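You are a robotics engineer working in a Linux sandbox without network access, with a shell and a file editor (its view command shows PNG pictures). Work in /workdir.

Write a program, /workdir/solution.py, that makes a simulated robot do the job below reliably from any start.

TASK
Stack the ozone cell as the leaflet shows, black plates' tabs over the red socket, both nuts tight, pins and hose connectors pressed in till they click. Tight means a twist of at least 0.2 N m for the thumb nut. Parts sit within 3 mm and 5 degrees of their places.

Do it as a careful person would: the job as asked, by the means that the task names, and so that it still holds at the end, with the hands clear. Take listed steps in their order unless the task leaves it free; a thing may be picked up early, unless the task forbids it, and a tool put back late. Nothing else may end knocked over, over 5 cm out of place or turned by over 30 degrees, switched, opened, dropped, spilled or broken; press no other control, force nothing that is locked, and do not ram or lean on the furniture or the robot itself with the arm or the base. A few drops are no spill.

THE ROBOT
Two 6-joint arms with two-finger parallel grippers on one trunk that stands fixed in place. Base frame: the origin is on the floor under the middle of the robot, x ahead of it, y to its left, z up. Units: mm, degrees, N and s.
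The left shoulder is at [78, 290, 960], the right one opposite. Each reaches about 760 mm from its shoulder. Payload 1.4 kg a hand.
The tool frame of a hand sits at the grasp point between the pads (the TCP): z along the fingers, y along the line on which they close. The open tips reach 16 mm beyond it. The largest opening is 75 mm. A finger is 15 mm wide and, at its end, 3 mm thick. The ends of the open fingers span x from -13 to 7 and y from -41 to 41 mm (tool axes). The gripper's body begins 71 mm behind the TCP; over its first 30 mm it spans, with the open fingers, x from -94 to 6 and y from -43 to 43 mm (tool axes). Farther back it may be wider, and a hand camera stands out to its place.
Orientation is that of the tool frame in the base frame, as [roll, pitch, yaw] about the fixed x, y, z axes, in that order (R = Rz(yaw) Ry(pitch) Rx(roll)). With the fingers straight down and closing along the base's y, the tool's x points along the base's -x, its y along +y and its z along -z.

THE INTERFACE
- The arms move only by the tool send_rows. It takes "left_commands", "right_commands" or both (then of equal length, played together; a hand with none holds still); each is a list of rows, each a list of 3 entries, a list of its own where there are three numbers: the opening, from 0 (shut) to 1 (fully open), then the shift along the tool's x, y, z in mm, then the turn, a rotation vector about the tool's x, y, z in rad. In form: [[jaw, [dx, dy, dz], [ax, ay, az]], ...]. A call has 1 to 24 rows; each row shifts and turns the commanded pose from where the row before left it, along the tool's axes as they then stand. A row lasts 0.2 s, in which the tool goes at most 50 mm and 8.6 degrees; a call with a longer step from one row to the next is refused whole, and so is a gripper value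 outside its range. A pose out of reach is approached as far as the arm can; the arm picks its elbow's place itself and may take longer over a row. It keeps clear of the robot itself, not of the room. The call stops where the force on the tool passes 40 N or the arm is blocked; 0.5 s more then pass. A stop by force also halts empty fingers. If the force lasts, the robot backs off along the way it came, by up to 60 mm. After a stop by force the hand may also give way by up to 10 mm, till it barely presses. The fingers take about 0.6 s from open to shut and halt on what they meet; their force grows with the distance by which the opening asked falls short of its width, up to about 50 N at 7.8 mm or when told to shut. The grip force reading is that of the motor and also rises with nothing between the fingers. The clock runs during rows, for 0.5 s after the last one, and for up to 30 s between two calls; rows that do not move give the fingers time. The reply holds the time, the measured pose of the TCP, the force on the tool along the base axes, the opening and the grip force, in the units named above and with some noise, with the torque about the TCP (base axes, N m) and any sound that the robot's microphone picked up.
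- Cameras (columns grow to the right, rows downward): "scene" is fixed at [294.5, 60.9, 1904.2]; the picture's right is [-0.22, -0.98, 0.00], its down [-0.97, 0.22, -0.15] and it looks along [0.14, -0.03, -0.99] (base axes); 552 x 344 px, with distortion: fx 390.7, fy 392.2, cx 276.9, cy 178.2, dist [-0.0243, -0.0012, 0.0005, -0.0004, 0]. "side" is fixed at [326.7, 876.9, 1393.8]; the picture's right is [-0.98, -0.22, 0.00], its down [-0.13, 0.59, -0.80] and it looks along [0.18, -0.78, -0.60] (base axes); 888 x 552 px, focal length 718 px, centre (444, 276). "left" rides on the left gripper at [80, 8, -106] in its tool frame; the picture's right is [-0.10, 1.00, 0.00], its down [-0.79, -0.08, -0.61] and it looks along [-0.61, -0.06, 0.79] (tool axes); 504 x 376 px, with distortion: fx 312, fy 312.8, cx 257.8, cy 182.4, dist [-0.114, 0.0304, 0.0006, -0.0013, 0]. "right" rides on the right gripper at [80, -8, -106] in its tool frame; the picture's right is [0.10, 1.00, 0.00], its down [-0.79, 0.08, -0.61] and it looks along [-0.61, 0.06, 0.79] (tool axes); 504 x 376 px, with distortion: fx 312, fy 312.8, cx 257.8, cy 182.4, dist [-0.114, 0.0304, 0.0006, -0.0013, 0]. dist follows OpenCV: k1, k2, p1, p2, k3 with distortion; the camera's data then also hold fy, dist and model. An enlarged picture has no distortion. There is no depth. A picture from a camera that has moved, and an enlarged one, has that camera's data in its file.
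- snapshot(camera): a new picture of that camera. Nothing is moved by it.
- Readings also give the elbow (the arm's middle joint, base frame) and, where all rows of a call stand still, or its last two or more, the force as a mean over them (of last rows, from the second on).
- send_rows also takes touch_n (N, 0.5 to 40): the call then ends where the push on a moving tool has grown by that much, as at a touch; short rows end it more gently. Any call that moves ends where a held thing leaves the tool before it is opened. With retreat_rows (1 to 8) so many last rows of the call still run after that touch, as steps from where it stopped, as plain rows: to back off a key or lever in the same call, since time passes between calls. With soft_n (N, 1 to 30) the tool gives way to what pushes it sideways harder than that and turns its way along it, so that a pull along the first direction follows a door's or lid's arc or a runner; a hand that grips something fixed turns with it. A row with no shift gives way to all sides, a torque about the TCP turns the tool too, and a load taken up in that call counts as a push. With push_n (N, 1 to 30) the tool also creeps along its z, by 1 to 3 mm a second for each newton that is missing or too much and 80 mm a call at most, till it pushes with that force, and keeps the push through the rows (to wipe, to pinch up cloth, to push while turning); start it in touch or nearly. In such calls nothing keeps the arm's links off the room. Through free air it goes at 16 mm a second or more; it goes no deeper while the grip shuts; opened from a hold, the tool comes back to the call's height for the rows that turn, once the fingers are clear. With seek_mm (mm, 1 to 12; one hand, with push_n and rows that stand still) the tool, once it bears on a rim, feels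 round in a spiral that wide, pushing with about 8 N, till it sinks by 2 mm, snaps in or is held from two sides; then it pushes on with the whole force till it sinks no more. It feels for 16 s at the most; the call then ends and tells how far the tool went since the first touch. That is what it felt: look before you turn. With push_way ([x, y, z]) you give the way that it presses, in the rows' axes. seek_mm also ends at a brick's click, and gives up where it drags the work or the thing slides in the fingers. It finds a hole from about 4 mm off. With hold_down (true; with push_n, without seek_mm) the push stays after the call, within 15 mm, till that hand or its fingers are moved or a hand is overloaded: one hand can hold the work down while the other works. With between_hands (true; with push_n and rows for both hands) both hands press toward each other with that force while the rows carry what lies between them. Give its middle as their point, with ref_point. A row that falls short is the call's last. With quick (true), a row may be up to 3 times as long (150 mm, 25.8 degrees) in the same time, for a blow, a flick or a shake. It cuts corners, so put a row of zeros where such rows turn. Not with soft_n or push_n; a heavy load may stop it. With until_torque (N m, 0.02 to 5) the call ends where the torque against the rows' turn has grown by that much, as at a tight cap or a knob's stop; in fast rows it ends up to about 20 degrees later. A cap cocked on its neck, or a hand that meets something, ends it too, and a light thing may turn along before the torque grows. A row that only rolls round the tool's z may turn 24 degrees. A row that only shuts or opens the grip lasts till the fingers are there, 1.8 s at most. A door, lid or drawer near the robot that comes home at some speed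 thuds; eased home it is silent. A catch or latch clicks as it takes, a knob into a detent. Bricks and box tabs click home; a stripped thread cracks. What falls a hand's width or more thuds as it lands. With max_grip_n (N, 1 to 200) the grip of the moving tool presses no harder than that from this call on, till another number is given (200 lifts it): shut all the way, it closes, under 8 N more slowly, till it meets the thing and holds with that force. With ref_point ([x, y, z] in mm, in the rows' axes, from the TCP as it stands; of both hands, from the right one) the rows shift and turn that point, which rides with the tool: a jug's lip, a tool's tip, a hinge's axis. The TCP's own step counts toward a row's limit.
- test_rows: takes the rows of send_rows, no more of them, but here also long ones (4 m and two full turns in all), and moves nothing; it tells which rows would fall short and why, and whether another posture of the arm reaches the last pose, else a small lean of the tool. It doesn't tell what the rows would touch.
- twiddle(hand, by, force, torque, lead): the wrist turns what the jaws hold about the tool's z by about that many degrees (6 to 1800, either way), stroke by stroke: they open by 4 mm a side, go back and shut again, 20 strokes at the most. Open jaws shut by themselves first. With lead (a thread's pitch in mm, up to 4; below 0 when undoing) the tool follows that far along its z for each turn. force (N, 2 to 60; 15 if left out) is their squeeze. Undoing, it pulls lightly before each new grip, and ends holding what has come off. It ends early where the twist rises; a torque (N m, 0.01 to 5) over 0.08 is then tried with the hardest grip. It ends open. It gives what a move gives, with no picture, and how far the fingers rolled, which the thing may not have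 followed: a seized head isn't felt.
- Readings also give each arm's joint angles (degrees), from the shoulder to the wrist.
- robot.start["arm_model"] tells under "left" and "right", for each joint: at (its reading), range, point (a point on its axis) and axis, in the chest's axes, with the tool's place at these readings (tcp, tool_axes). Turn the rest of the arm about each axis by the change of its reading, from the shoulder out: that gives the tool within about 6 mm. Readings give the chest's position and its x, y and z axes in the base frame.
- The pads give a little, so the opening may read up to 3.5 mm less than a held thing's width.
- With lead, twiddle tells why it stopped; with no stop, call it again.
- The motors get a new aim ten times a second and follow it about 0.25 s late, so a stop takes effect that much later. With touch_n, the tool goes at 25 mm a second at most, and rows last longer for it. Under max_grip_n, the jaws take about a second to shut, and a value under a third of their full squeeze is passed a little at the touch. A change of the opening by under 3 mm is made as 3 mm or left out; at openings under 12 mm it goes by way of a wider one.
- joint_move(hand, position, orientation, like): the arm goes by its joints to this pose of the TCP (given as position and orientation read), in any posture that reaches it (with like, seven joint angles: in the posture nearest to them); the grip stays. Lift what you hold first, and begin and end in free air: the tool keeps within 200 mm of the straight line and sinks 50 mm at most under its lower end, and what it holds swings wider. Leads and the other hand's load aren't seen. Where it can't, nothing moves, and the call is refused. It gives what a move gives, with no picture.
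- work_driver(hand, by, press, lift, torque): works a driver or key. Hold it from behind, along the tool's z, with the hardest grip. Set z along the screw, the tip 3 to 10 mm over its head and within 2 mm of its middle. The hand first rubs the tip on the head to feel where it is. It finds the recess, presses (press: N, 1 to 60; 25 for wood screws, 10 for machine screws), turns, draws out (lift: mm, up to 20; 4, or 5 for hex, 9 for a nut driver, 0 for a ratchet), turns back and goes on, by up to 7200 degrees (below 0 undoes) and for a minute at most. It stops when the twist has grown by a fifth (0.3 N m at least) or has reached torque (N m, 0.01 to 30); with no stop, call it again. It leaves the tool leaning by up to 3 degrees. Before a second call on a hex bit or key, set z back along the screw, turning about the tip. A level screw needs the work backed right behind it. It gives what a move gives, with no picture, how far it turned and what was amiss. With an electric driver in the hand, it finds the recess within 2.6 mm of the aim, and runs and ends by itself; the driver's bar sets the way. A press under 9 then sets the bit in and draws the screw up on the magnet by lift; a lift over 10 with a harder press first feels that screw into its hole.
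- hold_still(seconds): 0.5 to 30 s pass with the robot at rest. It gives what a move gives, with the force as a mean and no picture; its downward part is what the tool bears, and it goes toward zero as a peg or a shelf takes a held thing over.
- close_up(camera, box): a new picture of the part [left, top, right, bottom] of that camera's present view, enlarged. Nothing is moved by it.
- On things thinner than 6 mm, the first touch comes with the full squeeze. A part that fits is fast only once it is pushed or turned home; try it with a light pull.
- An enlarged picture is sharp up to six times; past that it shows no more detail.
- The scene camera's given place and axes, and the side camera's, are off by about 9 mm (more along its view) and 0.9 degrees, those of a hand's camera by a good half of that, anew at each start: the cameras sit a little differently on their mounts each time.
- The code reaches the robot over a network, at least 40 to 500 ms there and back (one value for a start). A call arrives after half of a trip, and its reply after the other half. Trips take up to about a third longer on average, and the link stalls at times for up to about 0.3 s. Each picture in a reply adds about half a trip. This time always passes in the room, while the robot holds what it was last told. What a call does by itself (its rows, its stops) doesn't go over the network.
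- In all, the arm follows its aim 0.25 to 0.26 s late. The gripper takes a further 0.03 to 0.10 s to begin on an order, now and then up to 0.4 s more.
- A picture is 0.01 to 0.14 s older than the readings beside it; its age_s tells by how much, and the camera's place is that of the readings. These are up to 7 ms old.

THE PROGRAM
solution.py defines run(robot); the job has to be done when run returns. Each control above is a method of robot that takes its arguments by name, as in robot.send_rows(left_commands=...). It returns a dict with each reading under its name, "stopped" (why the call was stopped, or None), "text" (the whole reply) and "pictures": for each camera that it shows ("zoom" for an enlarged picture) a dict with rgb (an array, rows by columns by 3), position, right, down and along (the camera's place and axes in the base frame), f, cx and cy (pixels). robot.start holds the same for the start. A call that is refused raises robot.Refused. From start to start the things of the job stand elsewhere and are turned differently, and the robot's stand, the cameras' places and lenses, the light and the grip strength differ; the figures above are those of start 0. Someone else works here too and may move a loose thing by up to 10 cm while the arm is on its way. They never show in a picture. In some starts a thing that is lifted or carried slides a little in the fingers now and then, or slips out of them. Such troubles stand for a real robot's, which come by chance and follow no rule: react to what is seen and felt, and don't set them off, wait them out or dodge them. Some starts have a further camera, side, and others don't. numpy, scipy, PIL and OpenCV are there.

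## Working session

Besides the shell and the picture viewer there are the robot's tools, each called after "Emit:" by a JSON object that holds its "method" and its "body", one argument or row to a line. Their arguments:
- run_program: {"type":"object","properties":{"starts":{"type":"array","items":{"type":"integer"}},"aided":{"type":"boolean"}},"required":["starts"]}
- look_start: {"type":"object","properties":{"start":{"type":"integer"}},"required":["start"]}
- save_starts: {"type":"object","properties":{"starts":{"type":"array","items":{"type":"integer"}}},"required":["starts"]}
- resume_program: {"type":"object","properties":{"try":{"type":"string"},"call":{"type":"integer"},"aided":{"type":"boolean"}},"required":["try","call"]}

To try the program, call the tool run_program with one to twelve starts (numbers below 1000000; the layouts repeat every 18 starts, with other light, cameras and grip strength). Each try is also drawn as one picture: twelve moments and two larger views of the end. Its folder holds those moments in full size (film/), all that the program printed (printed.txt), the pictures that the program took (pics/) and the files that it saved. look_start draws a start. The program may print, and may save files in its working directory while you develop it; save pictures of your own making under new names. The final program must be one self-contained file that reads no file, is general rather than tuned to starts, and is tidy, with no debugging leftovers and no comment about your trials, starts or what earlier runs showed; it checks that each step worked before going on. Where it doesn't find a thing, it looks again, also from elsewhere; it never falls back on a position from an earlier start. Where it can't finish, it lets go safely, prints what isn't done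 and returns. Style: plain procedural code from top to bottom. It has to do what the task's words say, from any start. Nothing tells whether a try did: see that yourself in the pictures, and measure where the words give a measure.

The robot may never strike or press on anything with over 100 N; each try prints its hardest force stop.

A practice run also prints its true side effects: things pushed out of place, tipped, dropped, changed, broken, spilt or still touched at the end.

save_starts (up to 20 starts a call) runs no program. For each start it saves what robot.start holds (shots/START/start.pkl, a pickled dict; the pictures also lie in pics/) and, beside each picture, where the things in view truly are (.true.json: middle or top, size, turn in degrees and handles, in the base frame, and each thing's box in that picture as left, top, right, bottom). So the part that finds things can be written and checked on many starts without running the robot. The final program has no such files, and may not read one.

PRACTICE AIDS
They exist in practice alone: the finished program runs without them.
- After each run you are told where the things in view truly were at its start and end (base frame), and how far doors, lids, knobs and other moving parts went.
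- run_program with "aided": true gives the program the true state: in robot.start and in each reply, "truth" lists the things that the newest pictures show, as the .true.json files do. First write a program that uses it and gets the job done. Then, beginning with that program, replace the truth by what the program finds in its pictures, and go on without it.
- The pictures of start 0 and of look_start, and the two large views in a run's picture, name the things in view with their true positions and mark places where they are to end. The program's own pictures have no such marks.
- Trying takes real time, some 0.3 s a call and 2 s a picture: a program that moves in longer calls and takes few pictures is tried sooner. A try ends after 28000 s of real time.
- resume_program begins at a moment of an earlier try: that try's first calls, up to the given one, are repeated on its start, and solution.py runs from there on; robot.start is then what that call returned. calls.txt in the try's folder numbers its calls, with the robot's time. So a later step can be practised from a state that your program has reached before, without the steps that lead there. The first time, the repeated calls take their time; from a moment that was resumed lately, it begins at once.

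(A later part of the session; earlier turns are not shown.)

View /workdir/tmp/a.png

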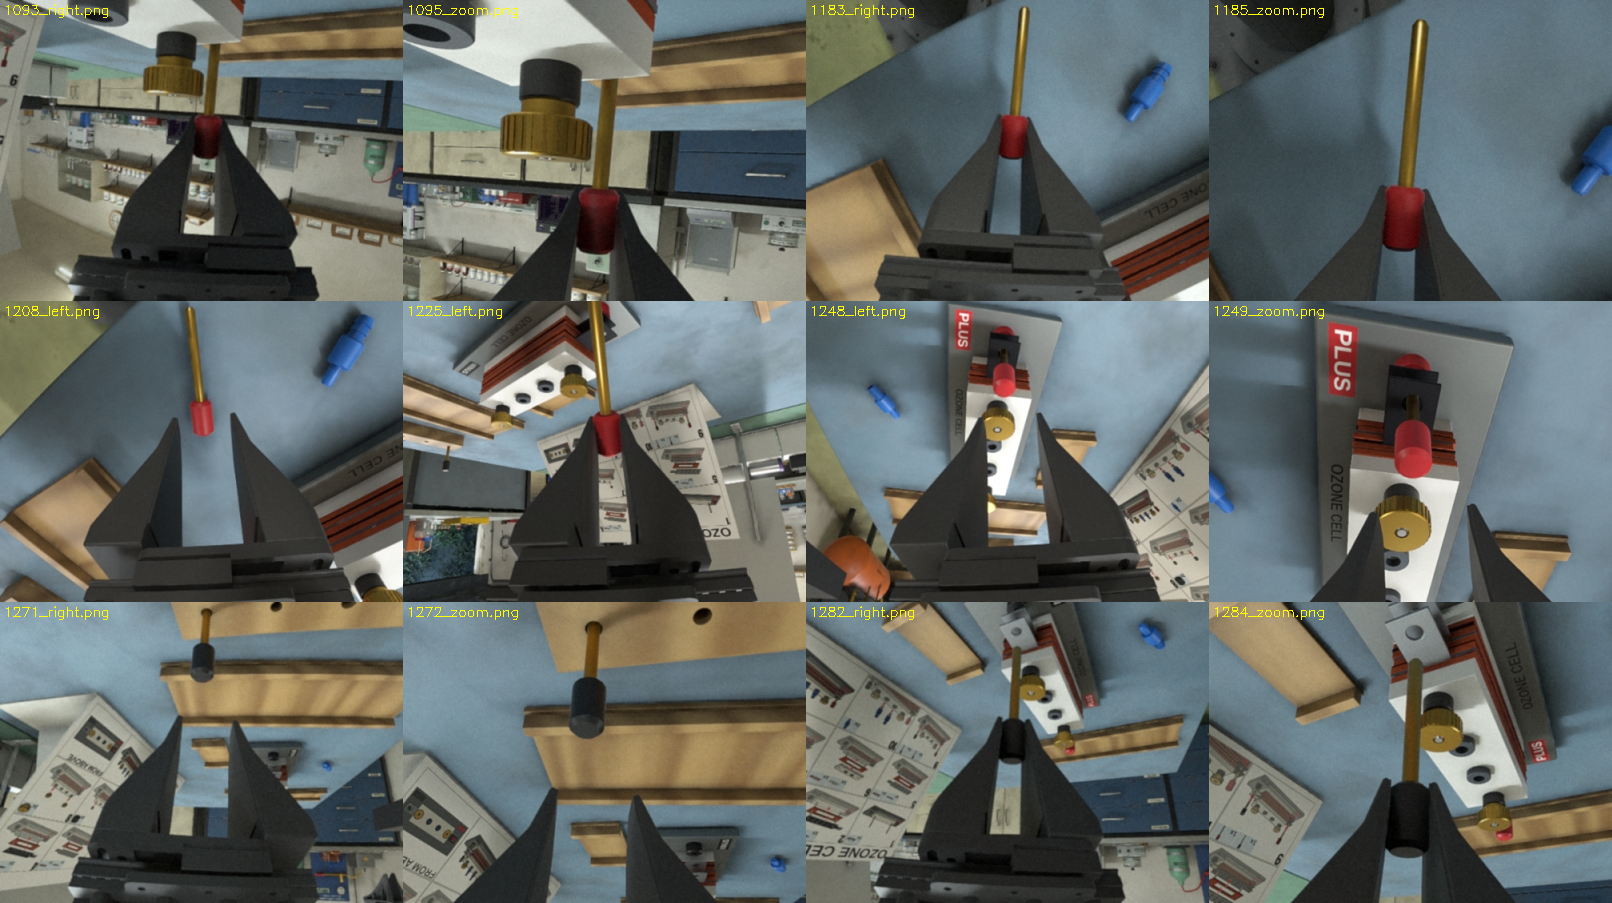

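```bash
cd /workdir; grep -n "def bring_over" -A45 src/75_fitting.py; grep -n "def use" -A6 src/*.py; grep -n "def jaws" -A22 src/*.py; grep -n "def strain" -A22 src/*.py; grep -n "def turns_of" -A12 src/*.py; grep -n "def grips_for" -A50 src/*.py
```

```text
68:def bring_over(move, z):
69-    """Carry the held part to height z over its place, and look at both on the way."""
70-    hand = move['hand']
71-    thing = ARM[hand]['held']
72-    view = view_of_place(move, z)
73-    travel(hand, joints_for(hand, view))
74-    hover(hand, view, 0, np.zeros((1, 3)), 99, tries=1)
75-    still_held(hand)
76-    if not look_at_work(hand, True):
77-        raise Trouble(f'the {thing["kind"]} does not show in the fingers')
78-    if thing['kind'] not in FLAT:
79-        line(hand, tool_over(move, z), 15)
80-
81-
82-def off_place(move, q):
83-    """How far the held part is from its place along the base's x and y, at these joint readings."""
84-    T = true_pose(move['hand'], q) @ ARM[move['hand']]['held']['grip']
85-    return (T - place_for(move))[:3, 3] @ base_pose()[:3, :2]
86-
87-
88-def likeliest(move, misses, capture):
89-    """Where to try next, by the spread of the estimate and by the tries that bore on a rim."""
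90-    host = move['spot']['host']
91-    J = motion_of(ARM[move['hand']]['held']) - carried(motion_of(host), (place_for(move) - host['T'])[:3, 3])
92-    J = base_pose()[:3, :2].T @ J[:3]
93-    sight = (tool(move['hand']) @ ARM[move['hand']]['mount'])[:3, 2] @ base_pose()[:3, :2]
94-    spread = J @ S['P'] @ J.T + 0.6 * np.eye(2) + 2.0 * np.outer(sight, sight)
95-    grid = np.mgrid[-7:7.1:0.25, -7:7.1:0.25].transpose(1, 2, 0)
96-    chance = (1 + (grid @ np.linalg.inv(spread) * grid).sum(-1) / 4) ** -3
97-    for q in misses:
98-        chance *= 1 - 0.9 * np.exp(-(norm(grid - off_place(move, q), axis=-1) / capture) ** 4)
99-    return grid.reshape(-1, 2)[cv2.GaussianBlur(chance, (0, 0), 2.4 * capture).argmax()]
100-
101-
102-def push_on(move, forces):
103-    """Press the held part down harder and harder and follow it as it sinks, till it snaps in."""
104-    hand = move['hand']
105-    tip, offset = ARM[hand]['held']['grip'][:3, 3], off_place(move, read_joints(hand))
106-    try:
107-        for force in [*forces, 0]:
108-            force *= not S['snapped']
109-            bear_down(hand, joints_for(hand, tool_over(move, held_height(hand), *offset)), force, tip)
110-            dbg('push', force, where(hand))
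111-            if force == 0:
112-                break
113-    except Stopped:
src/70_handling.py:43:def use(hand):
src/70_handling.py-44-    if not parked(OTHER[hand]):
src/70_handling.py-45-        park(OTHER[hand])
src/70_handling.py-46-
src/70_handling.py-47-
src/70_handling.py-48-def viewpoints(hand, target, distance=230):
src/70_handling.py-49-    """Tool poses from which the hand's camera has the target in full view, the easiest first."""
src/40_motion.py:149:def jaws(hand, opening, force=200):
src/40_motion.py-150-    ARM[hand]['jaw'] = float(np.clip(opening / 75, 0, 1))
src/40_motion.py-151-    send(hand, [[ARM[hand]['jaw'], [0, 0, 0], [0, 0, 0]]], max_grip_n=force)
src/40_motion.py-152-    return width(hand)
src/40_motion.py-153-
src/40_motion.py-154-
src/40_motion.py-155-def line(hand, T, step=8.0):
src/40_motion.py-156-    """Go straight to T in steps of about so many mm, slowing down at the end."""
src/40_motion.py-157-    A = aim(hand)
src/40_motion.py-158-    way, turn = (T - A)[:3, 3], rotvec(A[:3, :3].T @ T[:3, :3])
src/40_motion.py-159-    n = int(max(norm(way) / step, deg(norm(turn)) / 5)) + 1
src/40_motion.py-160-    speeds = np.r_[np.ones(n), 0.7, 0.45, 0.25, 0.1, 0]
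src/40_motion.py-161-    play(hand, [joints_for(hand, pose(A[:3, :3] @ rotm(turn * s), A[:3, 3] + way * s))
src/40_motion.py-162-                for s in np.cumsum(speeds) / speeds.sum()])
src/40_motion.py-163-
src/40_motion.py-164-
src/40_motion.py-165-def retrim(hand, share=1.0, most=rad([0.6, 1.8, 1.8, 1.6, 1.4, 1.0])):
src/40_motion.py-166-    """Aim further by what the joints now fall short."""
src/40_motion.py-167-    arm = ARM[hand]
src/40_motion.py-168-    arm['trim'] = np.clip(arm['trim'] + share * (arm['q'] - read_joints(hand)), -most, most)
src/40_motion.py-169-
src/40_motion.py-170-
src/40_motion.py-171-def swung(hand, q, dz):
src/60_planning.py:83:def strain(hand, Ts):
src/60_planning.py-84-    """What it costs the arm to take these poses; infinite where it cannot with some play left."""
src/60_planning.py-85-    q = true_joints(hand, Ts)
src/60_planning.py-86-    spare = deg(np.minimum(q - JOINT_LOW, JOINT_HIGH - q))
src/60_planning.py-87-    spare[..., 0] = np.minimum(deg(q[..., 0]) * SIDE[hand] + 75, spare[..., 0])
src/60_planning.py-88-    spare[..., 2] = np.minimum(deg(q[..., 2]) - 30, spare[..., 2])
src/60_planning.py-89-    cost = (np.maximum([12, 12, 22, 12, 14, 14] - spare, 0) ** 2 / 6).sum(-1)
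src/60_planning.py-90-    cost = cost + np.maximum(240 - norm((Ts[..., :3, 3] - shoulder(hand))[..., :2], axis=-1), 0)
src/60_planning.py-91-    gap = off_body(Ts)
src/60_planning.py-92-    return np.where((spare.min(-1) > 5) & (gap > 10), cost + 3 * np.maximum(30 - gap, 0), np.inf)
src/60_planning.py-93-
src/60_planning.py-94-
src/60_planning.py-95-# ---------------------------------------------------------------- ways to hold the parts
src/60_planning.py-96-
src/60_planning.py-97-def pad_point(lean, height):
src/60_planning.py-98-    """The middle of a leaning pad, so high over its lowest corner."""
src/60_planning.py-99-    P = PAD @ ry(-lean).T
src/60_planning.py-100-    level = P[:, 2].max() - height
src/60_planning.py-101-    cuts = [a + (b - a) * (level - a[2]) / (b[2] - a[2]) for a, b in zip(P, np.roll(P, 1, 0))
src/60_planning.py-102-            if (a[2] - level) * (b[2] - level) < 0]
src/60_planning.py-103-    return ry(lean) @ np.mean(cuts, axis=0)
src/60_planning.py-104-
src/60_planning.py-105-
src/60_planning.py:194:def turns_of(kind):
src/60_planning.py-195-    """The turns about its z axis that leave a part the same."""
src/60_planning.py-196-    count = {'gasket': 2, 'end plate': 2, 'black plate': 1, 'grey plate': 1, 'base': 1}.get(kind, 24)
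src/60_planning.py-197-    return np.array([pose(rz(2 * np.pi * k / count)) for k in range(count)])
src/60_planning.py-198-
src/60_planning.py-199-
src/60_planning.py-200-def rate(hand, kind, grips, spot, maps, taking):
src/60_planning.py-201-    """For each grip: the cost of taking the part from a spot or leaving it there, the best grip pose, and the drop."""
src/60_planning.py-202-    G = turns_of(kind)[None] @ np.array([g['G'] for g in grips])[:, None]
src/60_planning.py-203-    Ts = spot['T'] @ G
src/60_planning.py-204-    slope = deg(np.arcsin(np.abs(Ts[..., 2, 1]).clip(0, 1)))
src/60_planning.py-205-    cost = strain(hand, Ts) + (0 if kind in FLAT else np.where(slope < 32, slope, np.inf))
src/60_planning.py-206-    Ts[..., 2, 3] += spot['rise']
src/60_planning.py:188:def grips_for(kind):
src/60_planning.py-189-    if ('grips', kind) not in S:
src/60_planning.py-190-        S['grips', kind] = good_grips(kind) + rough_grips(kind)
src/60_planning.py-191-    return S['grips', kind]
src/60_planning.py-192-
src/60_planning.py-193-
src/60_planning.py-194-def turns_of(kind):
src/60_planning.py-195-    """The turns about its z axis that leave a part the same."""
src/60_planning.py-196-    count = {'gasket': 2, 'end plate': 2, 'black plate': 1, 'grey plate': 1, 'base': 1}.get(kind, 24)
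src/60_planning.py-197-    return np.array([pose(rz(2 * np.pi * k / count)) for k in range(count)])
src/60_planning.py-198-
src/60_planning.py-199-
src/60_planning.py-200-def rate(hand, kind, grips, spot, maps, taking):
src/60_planning.py-201-    """For each grip: the cost of taking the part from a spot or leaving it there, the best grip pose, and the drop."""
src/60_planning.py-202-    G = turns_of(kind)[None] @ np.array([g['G'] for g in grips])[:, None]
src/60_planning.py-203-    Ts = spot['T'] @ G
src/60_planning.py-204-    slope = deg(np.arcsin(np.abs(Ts[..., 2, 1]).clip(0, 1)))
src/60_planning.py-205-    cost = strain(hand, Ts) + (0 if kind in FLAT else np.where(slope < 32, slope, np.inf))
src/60_planning.py-206-    Ts[..., 2, 3] += spot['rise']
src/60_planning.py-207-    cost = np.maximum(cost, strain(hand, Ts))
src/60_planning.py-208-    Ts[..., 2, 3] -= spot['rise']
src/60_planning.py-209-    if 'host' in spot:
src/60_planning.py-210-        # With its side of the hand low, the camera sees a part edge-on and can't tell how far off it is.
src/60_planning.py-211-        lean = deg(np.arcsin(-Ts[..., 2, 0].clip(-1, 1)))
src/60_planning.py-212-        cost = cost + (8 * np.maximum(lean - 30, 0) if kind in ('nut', 'bush') else 1.5 * np.maximum(lean - 40, 0))
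src/60_planning.py-213-    drop = np.zeros(cost.shape)
src/60_planning.py-214-    sizes = np.array([(g['opening'], g['across']) for g in grips])
src/60_planning.py-215-    for size in np.unique(sizes, axis=0):
src/60_planning.py-216-        m = (sizes == size).all(1)[:, None] & np.isfinite(cost)
src/60_planning.py-217-        if m.any():
src/60_planning.py-218-            narrow, wide = headroom(maps, Ts[m], *hand_points(hand, *size))
src/60_planning.py-219-            drop[m] = np.maximum(-narrow, 0)
src/60_planning.py-220-            cost[m] += np.clip(-wide - drop[m], 0, 8) * 2
src/60_planning.py-221-    if not taking and spot['solid']:
src/60_planning.py-222-        drop = np.maximum(drop, np.array([g['below'] for g in grips])[:, None])
src/60_planning.py-223-    free = 0.8 if taking else spot['slack']
src/60_planning.py-224-    most = free + S['ease'] + ((0.4 if kind in FLAT else 1.7) if taking else 3.0 * (kind in PLUGS))
src/60_planning.py-225-    cost = np.where(drop <= most, cost + 30 * np.maximum(drop - free, 0) + 1.5 * np.maximum(drop - 6, 0), np.inf)
src/60_planning.py-226-    i, j = np.arange(len(grips)), cost.argmin(1)
src/60_planning.py-227-    return cost[i, j], G[i, j], drop[i, j]
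src/60_planning.py-228-
src/60_planning.py-229-
src/60_planning.py-230-# ---------------------------------------------------------------- planning how a part gets to its place
src/60_planning.py-231-
src/60_planning.py-232-RELAY_COST = 70.0
src/60_planning.py-233-
src/60_planning.py-234-
src/60_planning.py-235-def spot_at(T, rise=15.0, slack=10.0, solid=False, cost=0.0):
src/60_planning.py-236-    """A place for a part: how far it is lifted off, how far it may drop onto it, and whether that has a full floor."""
src/60_planning.py-237-    return {'T': T, 'rise': rise, 'slack': slack, 'solid': solid, 'cost': cost}
src/60_planning.py-238-
```

```bash
cd /workdir; for r in 040 041 042 043 044 045 046; do echo -n "$r: "; for d in runs/${r}_start*; do [ -f $d/log.txt ] && echo -n "$(grep ' CK ' $d/log.txt | tail -1 | awk '{print $1"/"$NF}') "; done; echo; done; cd runs/051_start121/pics; python3 - <<'E'
import cv2,numpy as np,glob
fs=[f for f in sorted(glob.glob('*_scene.png')) if int(f.split('_')[0])>1290][:4]+['1400_right.png']
t=[]
for f in fs:
    im=cv2.imread(f); im=cv2.resize(im,(828,516),interpolation=cv2.INTER_CUBIC); cv2.putText(im,f,(5,20),0,.7,(0,255,255),2); t.append(im)
t.append(t[0]*0)
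cv2.imwrite('/workdir/tmp/a.png',np.vstack([np.hstack(t[i:i+2]) for i in (0,2,4)]))
E
cd /workdir; grep -n "def enter" -A40 src/75_fitting.py; grep -n "def tool_over" -A16 src/*.py;  grep -n "def view_of_place" -A24 src/*.py; grep -n "def good_grips" -A45 src/*.py
```

```text
040: 411/1029  1051/3161 1007/2420 877/2402 869/2674 334/853 696/1925 569/1408 959/2612 
041: 70/244 35/120 36/119 35/113 35/96 31/106 
042: 1159/2754 875/2018 356/723 887/2417 1169/3179 970/2596 1129/3010 1011/2672 1184/2885 1266/3267 1039/2570 988/2197 
043: 
044: 
045: 279/632 8/15 1114/2890 1174/3304 1121/2761 1111/2723 1185/2820 1091/2942 1028/2935 1147/2784 1095/2799 923/2242 
046: 1158/2695 1150/2527 1048/2431 1152/2299 1151/2360 970/2389 377/792 1104/2414 1171/2668 1158/2578 939/2045 1493/3701 
117:def enter(move, mouth, depth, capture, forces=()):
118-    """Lower the held part by depth past the height mouth, trying round about where it bears on a rim."""
119-    hand = move['hand']
120-    thing = ARM[hand]['held']
121-    large = thing['kind'] in FLAT
122-    points = apply(thing['grip'], [[-STUD_X, 0, 0], [STUD_X, 0, 0]] if large else [[0, 0, 0]])
123-    misses = []
124-    for k in range(12):
125-        dx, dy = likeliest(move, misses, capture)
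126-        miss = hover(hand, tool_over(move, mouth, dx, dy), 7 if large else 5, points, 0.5 if large else 0.35)
127-        if miss < 3:
128-            sink(hand, held_height(hand) - mouth + (4 if forces else depth + 6))
129-            dbg('land', k, dx, dy, miss, where(hand), width(hand))
130-            misses.append(read_joints(hand))
131-            start = held_height(hand) if forces else mouth
132-            if forces:
133-                push_on(move, forces)
134-            still_held(hand)
135-            if forces and S['snapped'] or held_height(hand) < max(start, mouth - 3) - depth:
136-                return
137-            if thing['kind'] == 'connector' and held_height(hand) > mouth + 3:
138-                # It bears on the rim, so it stands farther out of the fingers than it seemed.
139-                thing.update(grip=thing['grip'] @ pose(p=UP * (mouth - held_height(hand))), share=1.0)
140-                look_at_work(hand, True)
141-                misses = []
142-            elif large or k % 3 == 0:
143-                look_at_work(hand, large or k > 0 and not forces)
144-            if not large:
145-                absorb_touch(thing, mouth)
146-            dbg('  at', where(hand))
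147-            play(hand, [swung(hand, joints_for(hand, tool_over(move, mouth)), 8)] * 3, pace=0.3)
148-        if miss >= 3 or forces and k % 4 == 3:
149-            dbg('anew', k, miss)
150-            ARM[hand]['adrift'] = True
151-            rise(hand, 25)
152-            bring_over(move, STUD_Z + 18)
153-    raise Trouble(f'the {thing["kind"]} does not go into its place')
154-
155-
156-def in_place(thing, place):
157-    T, kind = inv(place) @ thing['T'], thing['kind']
src/75_fitting.py:22:def tool_over(move, z, dx=0.0, dy=0.0, turn=0.0):
src/75_fitting.py-23-    """The tool pose that holds the part over its place at height z, shifted along the base's axes and turned."""
src/75_fitting.py-24-    T = place_for(move)
src/75_fitting.py-25-    T = shifted(T, base_pose()[:3, :3] @ [dx, dy, z - height_of(T)]) @ pose(rz(turn))
src/75_fitting.py-26-    return T @ inv(ARM[move['hand']]['held']['grip'])
src/75_fitting.py-27-
src/75_fitting.py-28-
src/75_fitting.py-29-def look_at_work(hand, slipped=False):
src/75_fitting.py-30-    """Find the base and the part in the fingers; True where the part shows."""
src/75_fitting.py-31-    thing = ARM[hand]['held']
src/75_fitting.py-32-    loosen(thing, np.r_[0.4, 0.1, 0.4, rad([0.3, 1, 0.3])])
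src/75_fitting.py-33-    if slipped:
src/75_fitting.py-34-        loosen(thing, [3, 0.7, 3, 0.15 if thing['kind'] == 'gasket' else 0.03, 0.1, 0.02])
src/75_fitting.py-35-    pic = photo(hand)
src/75_fitting.py-36-    observe_all(pic)
src/75_fitting.py-37-    dbg('base', D['seen'], D['fit'], deg(offsets(hand)), pic=pic)
src/75_fitting.py-38-    motion_of(thing)
src/75_fitting.py:50:def view_of_place(move, z):
src/75_fitting.py-51-    """A tool pose near the one over the place from which the camera sees the base past the part."""
src/75_fitting.py-52-    hand, over = move['hand'], tool_over(move, z)
src/75_fitting.py-53-    if ARM[hand]['held']['kind'] in FLAT:
src/75_fitting.py-54-        beside = [tool_over(move, z, 0, dy) for dy in (50, -50)]
src/75_fitting.py-55-        return next((T for T in beside if np.isfinite(strain(hand, T))), over)
src/75_fitting.py-56-    mount, maps = ARM[hand]['mount'], height_maps()
src/75_fitting.py-57-    back = -unit((over @ mount)[:3, 2] * [1, 1, 0])
src/75_fitting.py-58-    target = apply(base_pose(), [0.6 * (inv(base_pose()) @ place_for(move))[0, 3], 0, 60])
src/75_fitting.py-59-    excess = max(deg(np.arcsin(-over[2, 0])) - 30, 0)
src/75_fitting.py-60-    ways = [(d, up, a) for d in range(0, 151, 30) for up in (0, 25) for a in np.arange(0, excess + 1, 10)]
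src/75_fitting.py-61-    views = np.array([shifted(over @ pose(ry(rad(a))), back * d + UP * up) for d, up, a in ways])
src/75_fitting.py-62-    rows = np.array([pixels(ARM[hand]['lens'], apply(inv(T @ mount), target))[1] for T in views])
src/75_fitting.py-63-    room = headroom(maps, views, *hand_points(hand, width(hand)))[1]
src/75_fitting.py-64-    cost = np.maximum(70 - rows, 0) + np.array(ways) @ [0.07, 0.04, -0.5] + strain(hand, views) / 5 + 1000 * (room < 5)
src/75_fitting.py-65-    return views[cost.argmin()]
src/75_fitting.py-66-
src/75_fitting.py-67-
src/75_fitting.py-68-def bring_over(move, z):
src/75_fitting.py-69-    """Carry the held part to height z over its place, and look at both on the way."""
src/75_fitting.py-70-    hand = move['hand']
src/75_fitting.py-71-    thing = ARM[hand]['held']
src/75_fitting.py-72-    view = view_of_place(move, z)
src/75_fitting.py-73-    travel(hand, joints_for(hand, view))
src/75_fitting.py-74-    hover(hand, view, 0, np.zeros((1, 3)), 99, tries=1)
src/60_planning.py:127:def good_grips(kind):
src/60_planning.py-128-    """Grips that hold a part well enough to fit it."""
src/60_planning.py-129-    out = []
src/60_planning.py-130-    if kind in FLAT[1:3]:
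src/60_planning.py-131-        out += [grip([x, 0, 1], turn, lean, cant, 52, 6, lean_cost(lean) + abs(x - 6) / 4 + 3 * abs(cant))
src/60_planning.py-132-                for turn in (0, 180) for lean in LEANS for x in (-36, -18, 0, 18, 36) for cant in (-5, 0, 5)]
src/60_planning.py-133-        out += [grip([0, 0, 1], turn, lean, 0, 52, 0.7, 60 + 4 * abs(lean - 3))
src/60_planning.py-134-                for turn in (0, 180) for lean in range(-15, 16, 5)]
src/60_planning.py-135-    if kind == 'gasket':
src/60_planning.py-136-        out += [grip([x, y, 2.5], 0, lean, cant, 10, height,
src/60_planning.py-137-                     lean_cost(lean) + abs(x) / 4 + 3 * abs(cant) + 15 * (height < 3))
src/60_planning.py-138-                for x in (-24, -12, 0, 12, 24) for y in (-21, 21) for lean in LEANS for cant in (-5, 0, 5)
src/60_planning.py-139-                for height in (2.2, 6.5)]
src/60_planning.py-140-    if kind == 'end plate':
src/60_planning.py-141-        out += [grip([x, 0, 6], 0, lean, cant, 52, 5.7, lean_cost(lean) + abs(x) / 4 + 4 * abs(cant))
src/60_planning.py-142-                for lean in LEANS for x in (-36, -18, 0, 18, 36) for cant in (-5, 0, 5)]
src/60_planning.py-143-        out += [grip([0, 0, 15.5], 90, lean, 0, 58, 3.2, 40 + lean_cost(lean)) for lean in LEANS]
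src/60_planning.py-144-    for gap, extra in ((7, 0), (4, 15)):
src/60_planning.py-145-        if kind == 'bush':
src/60_planning.py-146-            out += [grip([0, 0, 6], 0, lean, 0, 18, 5.5, lean_cost(lean) + extra, gap) for lean in LEANS]
src/60_planning.py-147-        if kind == 'nut':
src/60_planning.py-148-            out += [grip([0, 0, 11], 0, lean, 0, 26, 8, lean_cost(lean) + extra, gap) for lean in LEANS]
src/60_planning.py-149-        if kind.endswith('pin'):
src/60_planning.py-150-            out += [grip([0, 0, 72], 0, lean, 0, 15, 0, 1.5 * abs(lean - 8) + extra, gap, pad=np.array([-2, 0, 6]))
src/60_planning.py-151-                    for lean in range(-75, 76, 5)]
src/60_planning.py-152-            out += [grip([70, 0, 0], turn, lean, 0, 15, 6.2, 120 + abs(45 - abs(lean)) + extra, gap, LEVEL)
src/60_planning.py-153-                    for turn in (0, 180) for lean in LEANS]
src/60_planning.py-154-        if kind == 'connector':
src/60_planning.py-155-            out += [grip([24, 0, 0], turn, lean, 0, 16, height,
src/60_planning.py-156-                         abs(45 - abs(lean)) + extra + 6 * (6.7 - height), gap, LEVEL)
src/60_planning.py-157-                    for turn in (0, 180) for lean in LEANS for height in (6.7, 4.5, 3)]
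src/60_planning.py-158-        if kind == 'standing connector':
src/60_planning.py-159-            out += [grip([0, 0, 42], 0, lean, 0, 12.8, 6.5, 1.5 * abs(lean - 3) + extra, gap) for lean in LEANS]
src/60_planning.py-160-    return out
src/60_planning.py-161-
src/60_planning.py-162-
src/60_planning.py-163-def rough_grips(kind):
src/60_planning.py-164-    """Grips that only do to take a part out of an awkward place and lay it down elsewhere."""
src/60_planning.py-165-    out = []
src/60_planning.py-166-    if kind == 'gasket':
src/60_planning.py-167-        out += [grip([x, y, 2.5], 90, lean, cant, 29, height,
src/60_planning.py-168-                     20 + lean_cost(lean) + 2 * abs(cant) + 15 * (height < 3) + 2 * abs(y), 5)
src/60_planning.py-169-                for x in (-60.5, 60.5) for y in (-7, 0, 7) for lean in LEANS
src/60_planning.py-170-                for cant in (-10, -5, 0, 5, 10) for height in (2.2, 6.5)]
src/60_planning.py-171-        out += [grip([x, y, 2.5], 0, lean, cant, 10, 3.5, 90 + lean_cost(lean) + abs(x) / 4 + abs(cant), 5)
src/60_planning.py-172-                for x in (-20, 0, 20) for y in (-21, 21) for lean in range(-30, 31, 15)
```

View /workdir/tmp/a.png

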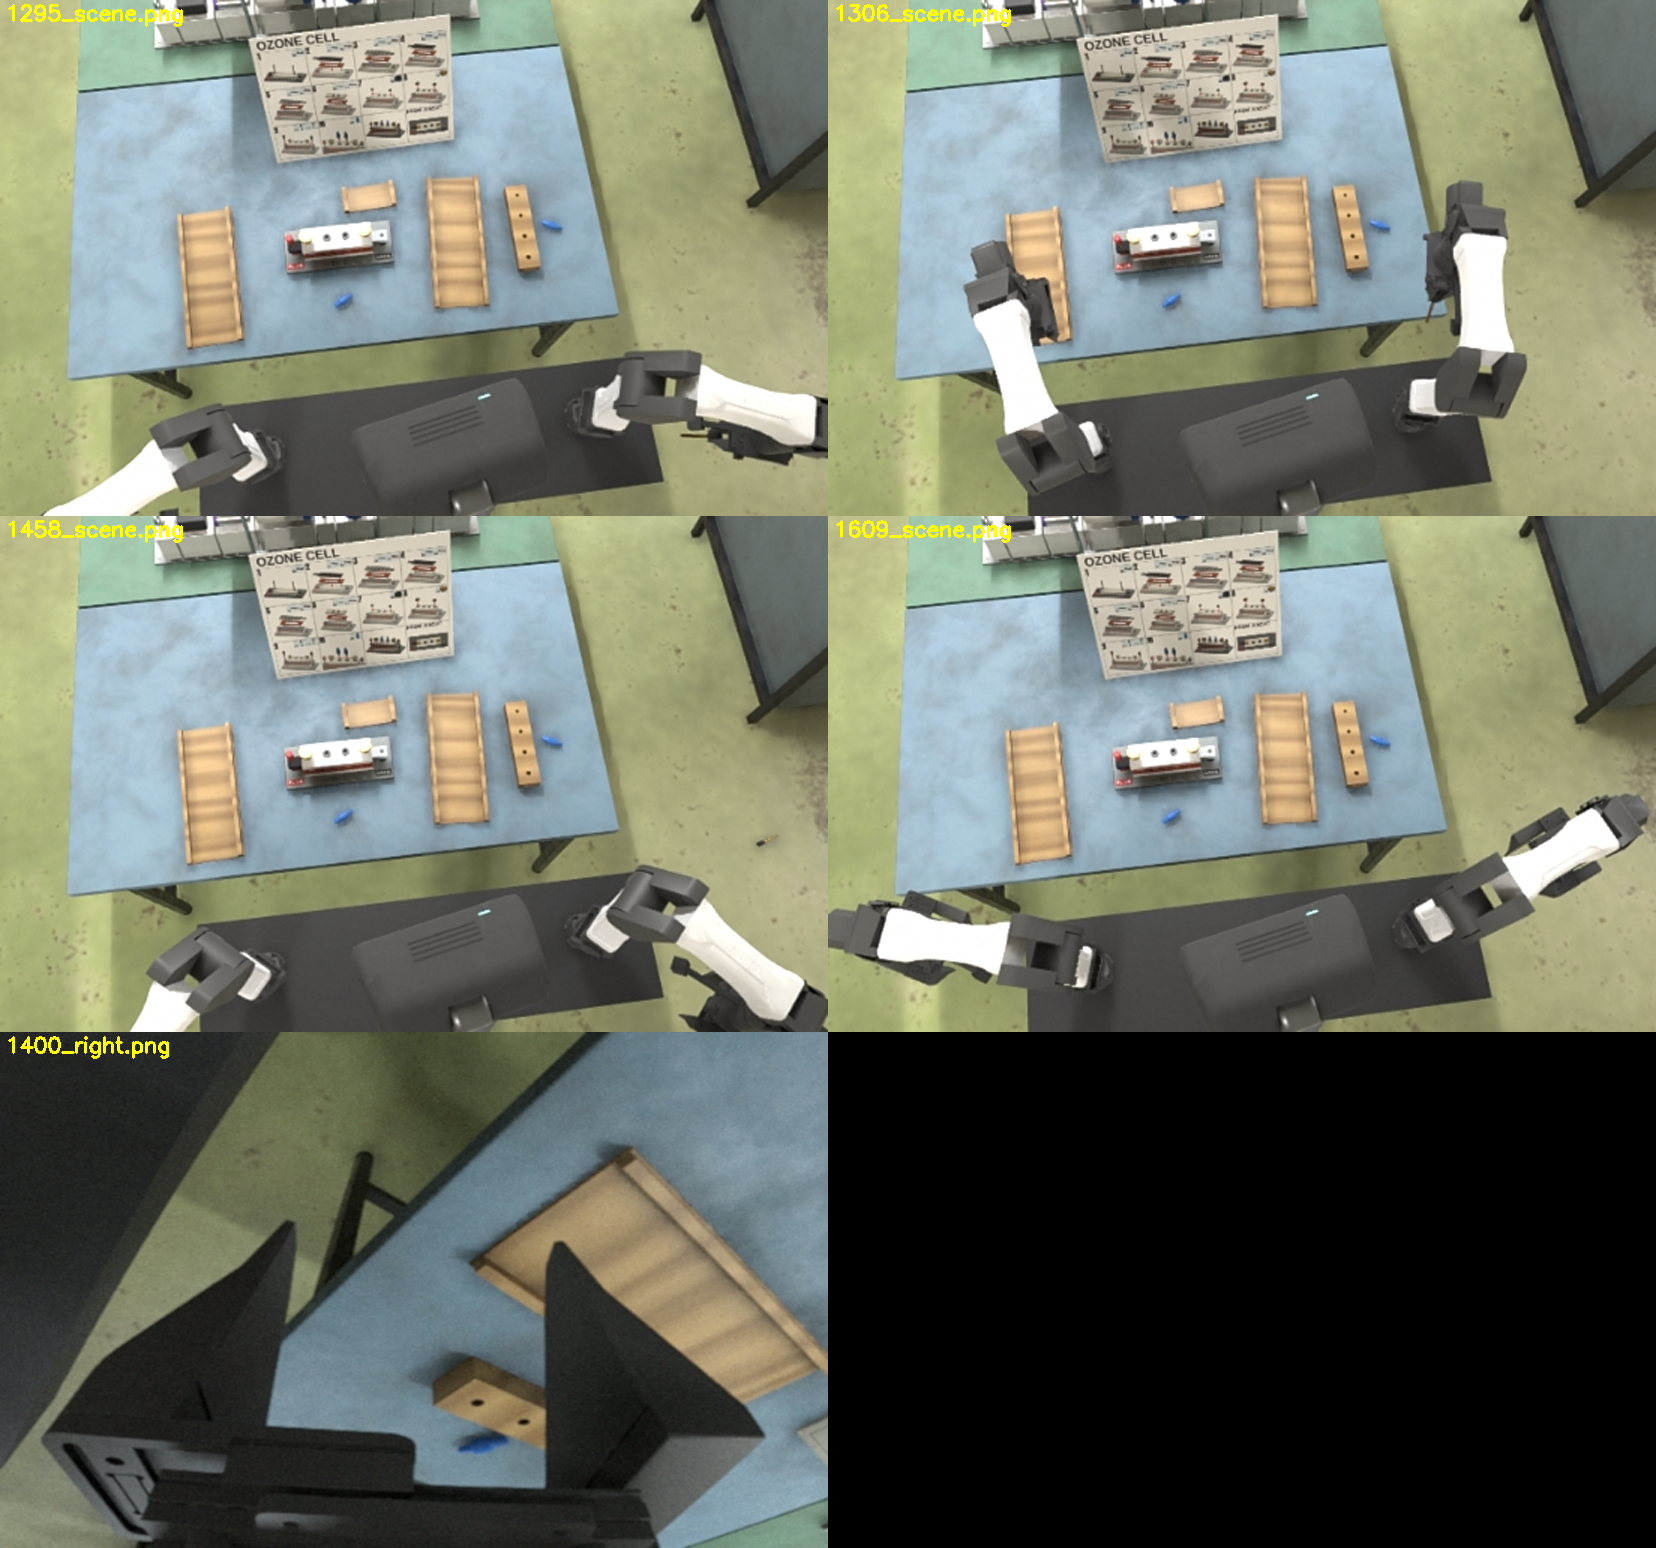

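```bash
cd /workdir; grep -n "def sink" -A14 src/*.py; grep -n "'holder'" src/20_models.py; sed -n 29,48p src/75_fitting.py; grep -n "def motion_of" -A16 src/*.py; sed -n 1,66p dev/debug.py | cut -c1-170; cat dev/m1.py
```

```text
src/40_motion.py:210:def sink(hand, depth, step=2.0):
src/40_motion.py-211-    """Go down by the shoulder alone."""
src/40_motion.py-212-    q, n = ARM[hand]['q'], int(depth / step) + 1
src/40_motion.py-213-    play(hand, [swung(hand, q, -depth * min(k / n, 1)) for k in range(1, n + 2)])
src/40_motion.py-214-
src/40_motion.py-215-
src/40_motion.py-216-def bear_down(hand, q, force, point):
src/40_motion.py-217-    """Aim the joints beyond q, so that this point of the tool presses down with about this force."""
src/40_motion.py-218-    arm, rows = ARM[hand], []
src/40_motion.py-219-    lever = true_pose(hand, q)[:3, :3] @ point
src/40_motion.py-220-    start, before = arm['q'], arm['push']
src/40_motion.py-221-    after = -force * carried(jacobian(hand, q + offsets(hand)), lever)[2] / STIFFNESS
src/40_motion.py-222-    for share in (0.4, 0.8, 1, 1, 1):
src/40_motion.py-223-        arm['push'] = before + share * (after - before)
src/40_motion.py-224-        rows += rows_to(hand, start + share * (q - start))
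52:    'holder': [box(-100, 100, -22.5, 22.5, 0, 35)],
def look_at_work(hand, slipped=False):
    """Find the base and the part in the fingers; True where the part shows."""
    thing = ARM[hand]['held']
    loosen(thing, np.r_[0.4, 0.1, 0.4, rad([0.3, 1, 0.3])])
    if slipped:
        loosen(thing, [3, 0.7, 3, 0.15 if thing['kind'] == 'gasket' else 0.03, 0.1, 0.02])
    pic = photo(hand)
    observe_all(pic)
    dbg('base', D['seen'], D['fit'], deg(offsets(hand)), pic=pic)
    motion_of(thing)
    if thing['kind'] in PINS and slipped:
        pic = photo(hand, thing['T'][:3, 3], 40)
        measure(pic, thing, [pose(ry(rad(a))) for a in np.arange(-12, 12.1, 2)], 1.0)
        dbg('tip', pic=pic)
    if thing['kind'] not in FLAT:
        pic = photo(hand, middle_of(thing['kind'], thing['T']), 105 if thing['kind'] in PINS else 70)
    found = measure(pic, thing, slips_of(thing) * slipped, min(0.9, thing['share'] - 0.04))
    dbg('near', pic=pic)
    return found

src/50_seeing.py:86:def motion_of(thing):
src/50_seeing.py-87-    """A thing's motion per unit of each state; brings a held thing's pose up to date."""
src/50_seeing.py-88-    if thing['state'] != 'held':
src/50_seeing.py-89-        return np.eye(6, len(S['x']), thing['slot'])
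src/50_seeing.py-90-    T, J = tool_motion(thing['hand'], read_joints(thing['hand']))
src/50_seeing.py-91-    J[:, thing['slot']:thing['slot'] + 6] = np.kron(np.eye(2), T[:3, :3])
src/50_seeing.py-92-    thing['T'] = T @ thing['grip']
src/50_seeing.py-93-    return carried(J, (thing['T'] - T)[:3, 3])
src/50_seeing.py-94-
src/50_seeing.py-95-
src/50_seeing.py-96-def expected(pic, thing):
src/50_seeing.py-97-    """A thing's pose in the camera, and how it changes (along its own axes) with the states."""
src/50_seeing.py-98-    own, (C, J) = motion_of(thing), camera_of(pic)
src/50_seeing.py-99-    return inv(C) @ thing['T'], np.kron(np.eye(2), thing['T'][:3, :3].T) @ (own - carried(J, (thing['T'] - C)[:3, 3]))
src/50_seeing.py-100-
src/50_seeing.py-101-
src/50_seeing.py-102-def fit_spread(thing, T):
import pickle, time, traceback
np.set_printoptions(precision=1,suppress=True,linewidth=200)
D={'fit':(),'calls':0,'n':0,'t0':time.time(),'log':[]}
def draw(pic,items,k=1):
    im=cv2.resize(pic['rgb'][:,:,::-1],None,fx=k,fy=k,interpolation=cv2.INTER_CUBIC)
    for shape,T,col in items:
        P,uv,n=edge_points(pic,shape,T,6)
        for u in (uv+.5)*k-.5: cv2.circle(im,(int(u[0]*16),int(u[1]*16)),8,col,-1,cv2.LINE_AA,4)
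    return im
def desc(thing,m):
    if 'hook' in m:
        T=thing['T']@m['hook']; return '%s-drag%d(l%d,o%d)'%(m['hand'][0],norm(m['shift']),deg(np.arccos(-T[2,2])),m['opening'])
    T=thing['T']@m['grip']['G']; U=m['spot']['T']@m['turned']; f=lambda T:'%d/%d'%(round(deg(np.arcsin(-T[2,0]))),round(deg(np.arcsin(T[2,1]))))
    return '%s[w%d %s>%s d%d]%s'%(m['hand'][0],m['grip']['across'],f(T),f(U),m['drop'],'' if m['final'] else '@%d,%d,%d'%tuple(m['spot']['T'][:3,3]))
def dbg_keep(**k): D.update(k)
_observe_all=observe_all
def observe_all(*a,**k):
    r=_observe_all(*a,**k); D['seen']=[t['kind'] for t in r]; return r
def fmt(a):
    if isinstance(a,(float,np.floating)): return '%.2f'%a if abs(a)<10 else '%.1f'%a
    if isinstance(a,(tuple,list)): return '('+' '.join(map(fmt,a))+')'
    return ' '.join(str(a).split()).replace('[ ','[')
def dbg(*a,pic=None,move=None):
    s=' '.join(map(fmt,a))
    if move: s+=' '+desc(*move)
    if pic is not None:
        name='p%03d'%pic.get('no',D['calls']); s+=' <%s>'%name
        d={k:v for k,v in pic.items() if isinstance(k,str) and k not in('gx','gy','screens')}
        d['C']=camera_of(pic)[0]; back=inv(d['C']); items=[]
        for t in THINGS:
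            if t['state']=='held': motion_of(t); items.append((t['shape'],back@t['T'],(0,255,255),t['kind']))
            elif t['state'] in('loose','lost') or t['kind'] not in FLAT[:3] or t is S.get('in work'): items.append((t['shape'],back@t['T'],(0,255,0),t['kind']))
        d['things']=[(i[3],i[1]) for i in items]; pic['screens']=[]
        if 'hand' in pic: d['mount']=ARM[pic['hand']]['mount']
        pickle.dump(d,open(name+'.pkl','wb')); cv2.imwrite(name+'.jpg',draw(pic,[i[:3] for i in items],1.5))
    open('log.txt','a').write('%d %s\n'%(D['calls'],s))
_call,_call_camera=call,call_camera
def call(name,**a):
    D['calls']+=1; D['n']+=1
    if D['n']>D.get('limit',1300) or time.time()-D['t0']>D.get('real',5000): raise RuntimeError('limit')
    r=_call(name,**a)
    for h in SIDE:
        if h+'_commands' in a and 'trim' in ARM[h]: D['log'].append((D['calls'],h,ARM[h]['q'].copy(),ARM[h]['trim'].copy(),ARM[h]['way'].copy(),ARM[h]['push'].copy(),read
    x=[l for l in r['text'].split('\n') if l.strip() and ('short' in l or not l.strip().startswith(('left','right','chest','clock','stops so far')))]
    if name not in('snapshot','close_up') and (x or r['stopped']): dbg('  TEXT',' / '.join(x)[:260])
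    return r
def call_camera(name,**a):
    D['calls']+=1; return _call_camera(name,**a)
_photo=photo
def photo(*a,**k):
    p=_photo(*a,**k); p['no']=D['calls']; return p
def checkpoint(name):
    S['reply']=dict(S['reply'],pictures={}); pickle.dump(({k:v for k,v in S.items() if k not in('robot',) and not(isinstance(k,tuple))},ARM,THINGS,D['calls']),open('ck_%s
    dbg('CK',name,'clock',S['reply']['clock'],'real %.0f'%(time.time()-D['t0']))
def restore(robot,path):
    s,a,t,D['calls']=pickle.load(open('/workdir/runs/'+path+'.pkl','rb')); S.clear(); S.update(s,robot=robot); S.setdefault('snapped',False); S.setdefault('ease',0); ARM.
    for x in THINGS: x['shape']=SHAPE[x['kind']]; x.setdefault('failed',[])
def side(name,P,half=60,cam='side'):
    sd=S['views'][cam]; u,v=pixels(sd,apply(inv(given_pose(sd)),np.array(P,float)))
    p=call_camera('close_up',camera=cam,box=[int(u-half*1.6),int(v-half),int(u+half*1.6),int(v+half)]); cv2.imwrite(name+'.jpg',p['rgb'][:,:,::-1])
def opening_moves(robot):
    begin(robot); S['views']={k:{a:b for a,b in v.items() if a!='rgb'} for k,v in robot.start['pictures'].items()}
    survey(110); dbg('survey',[t['kind'] for t in THINGS].__len__())
    for h in SIDE: learn_arm(h)
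    checkpoint('start')
def guarded(f):
D["limit"]=1600; D["real"]=3700
_do_step=do_step
def do_step(step):
    if 'views' not in S: S['views']={k:{a:b for a,b in v.items() if a!='rgb'} for k,v in S['robot'].start['pictures'].items()}; checkpoint('start')
    _do_step(step); checkpoint(str(step))
run=guarded(run)
```

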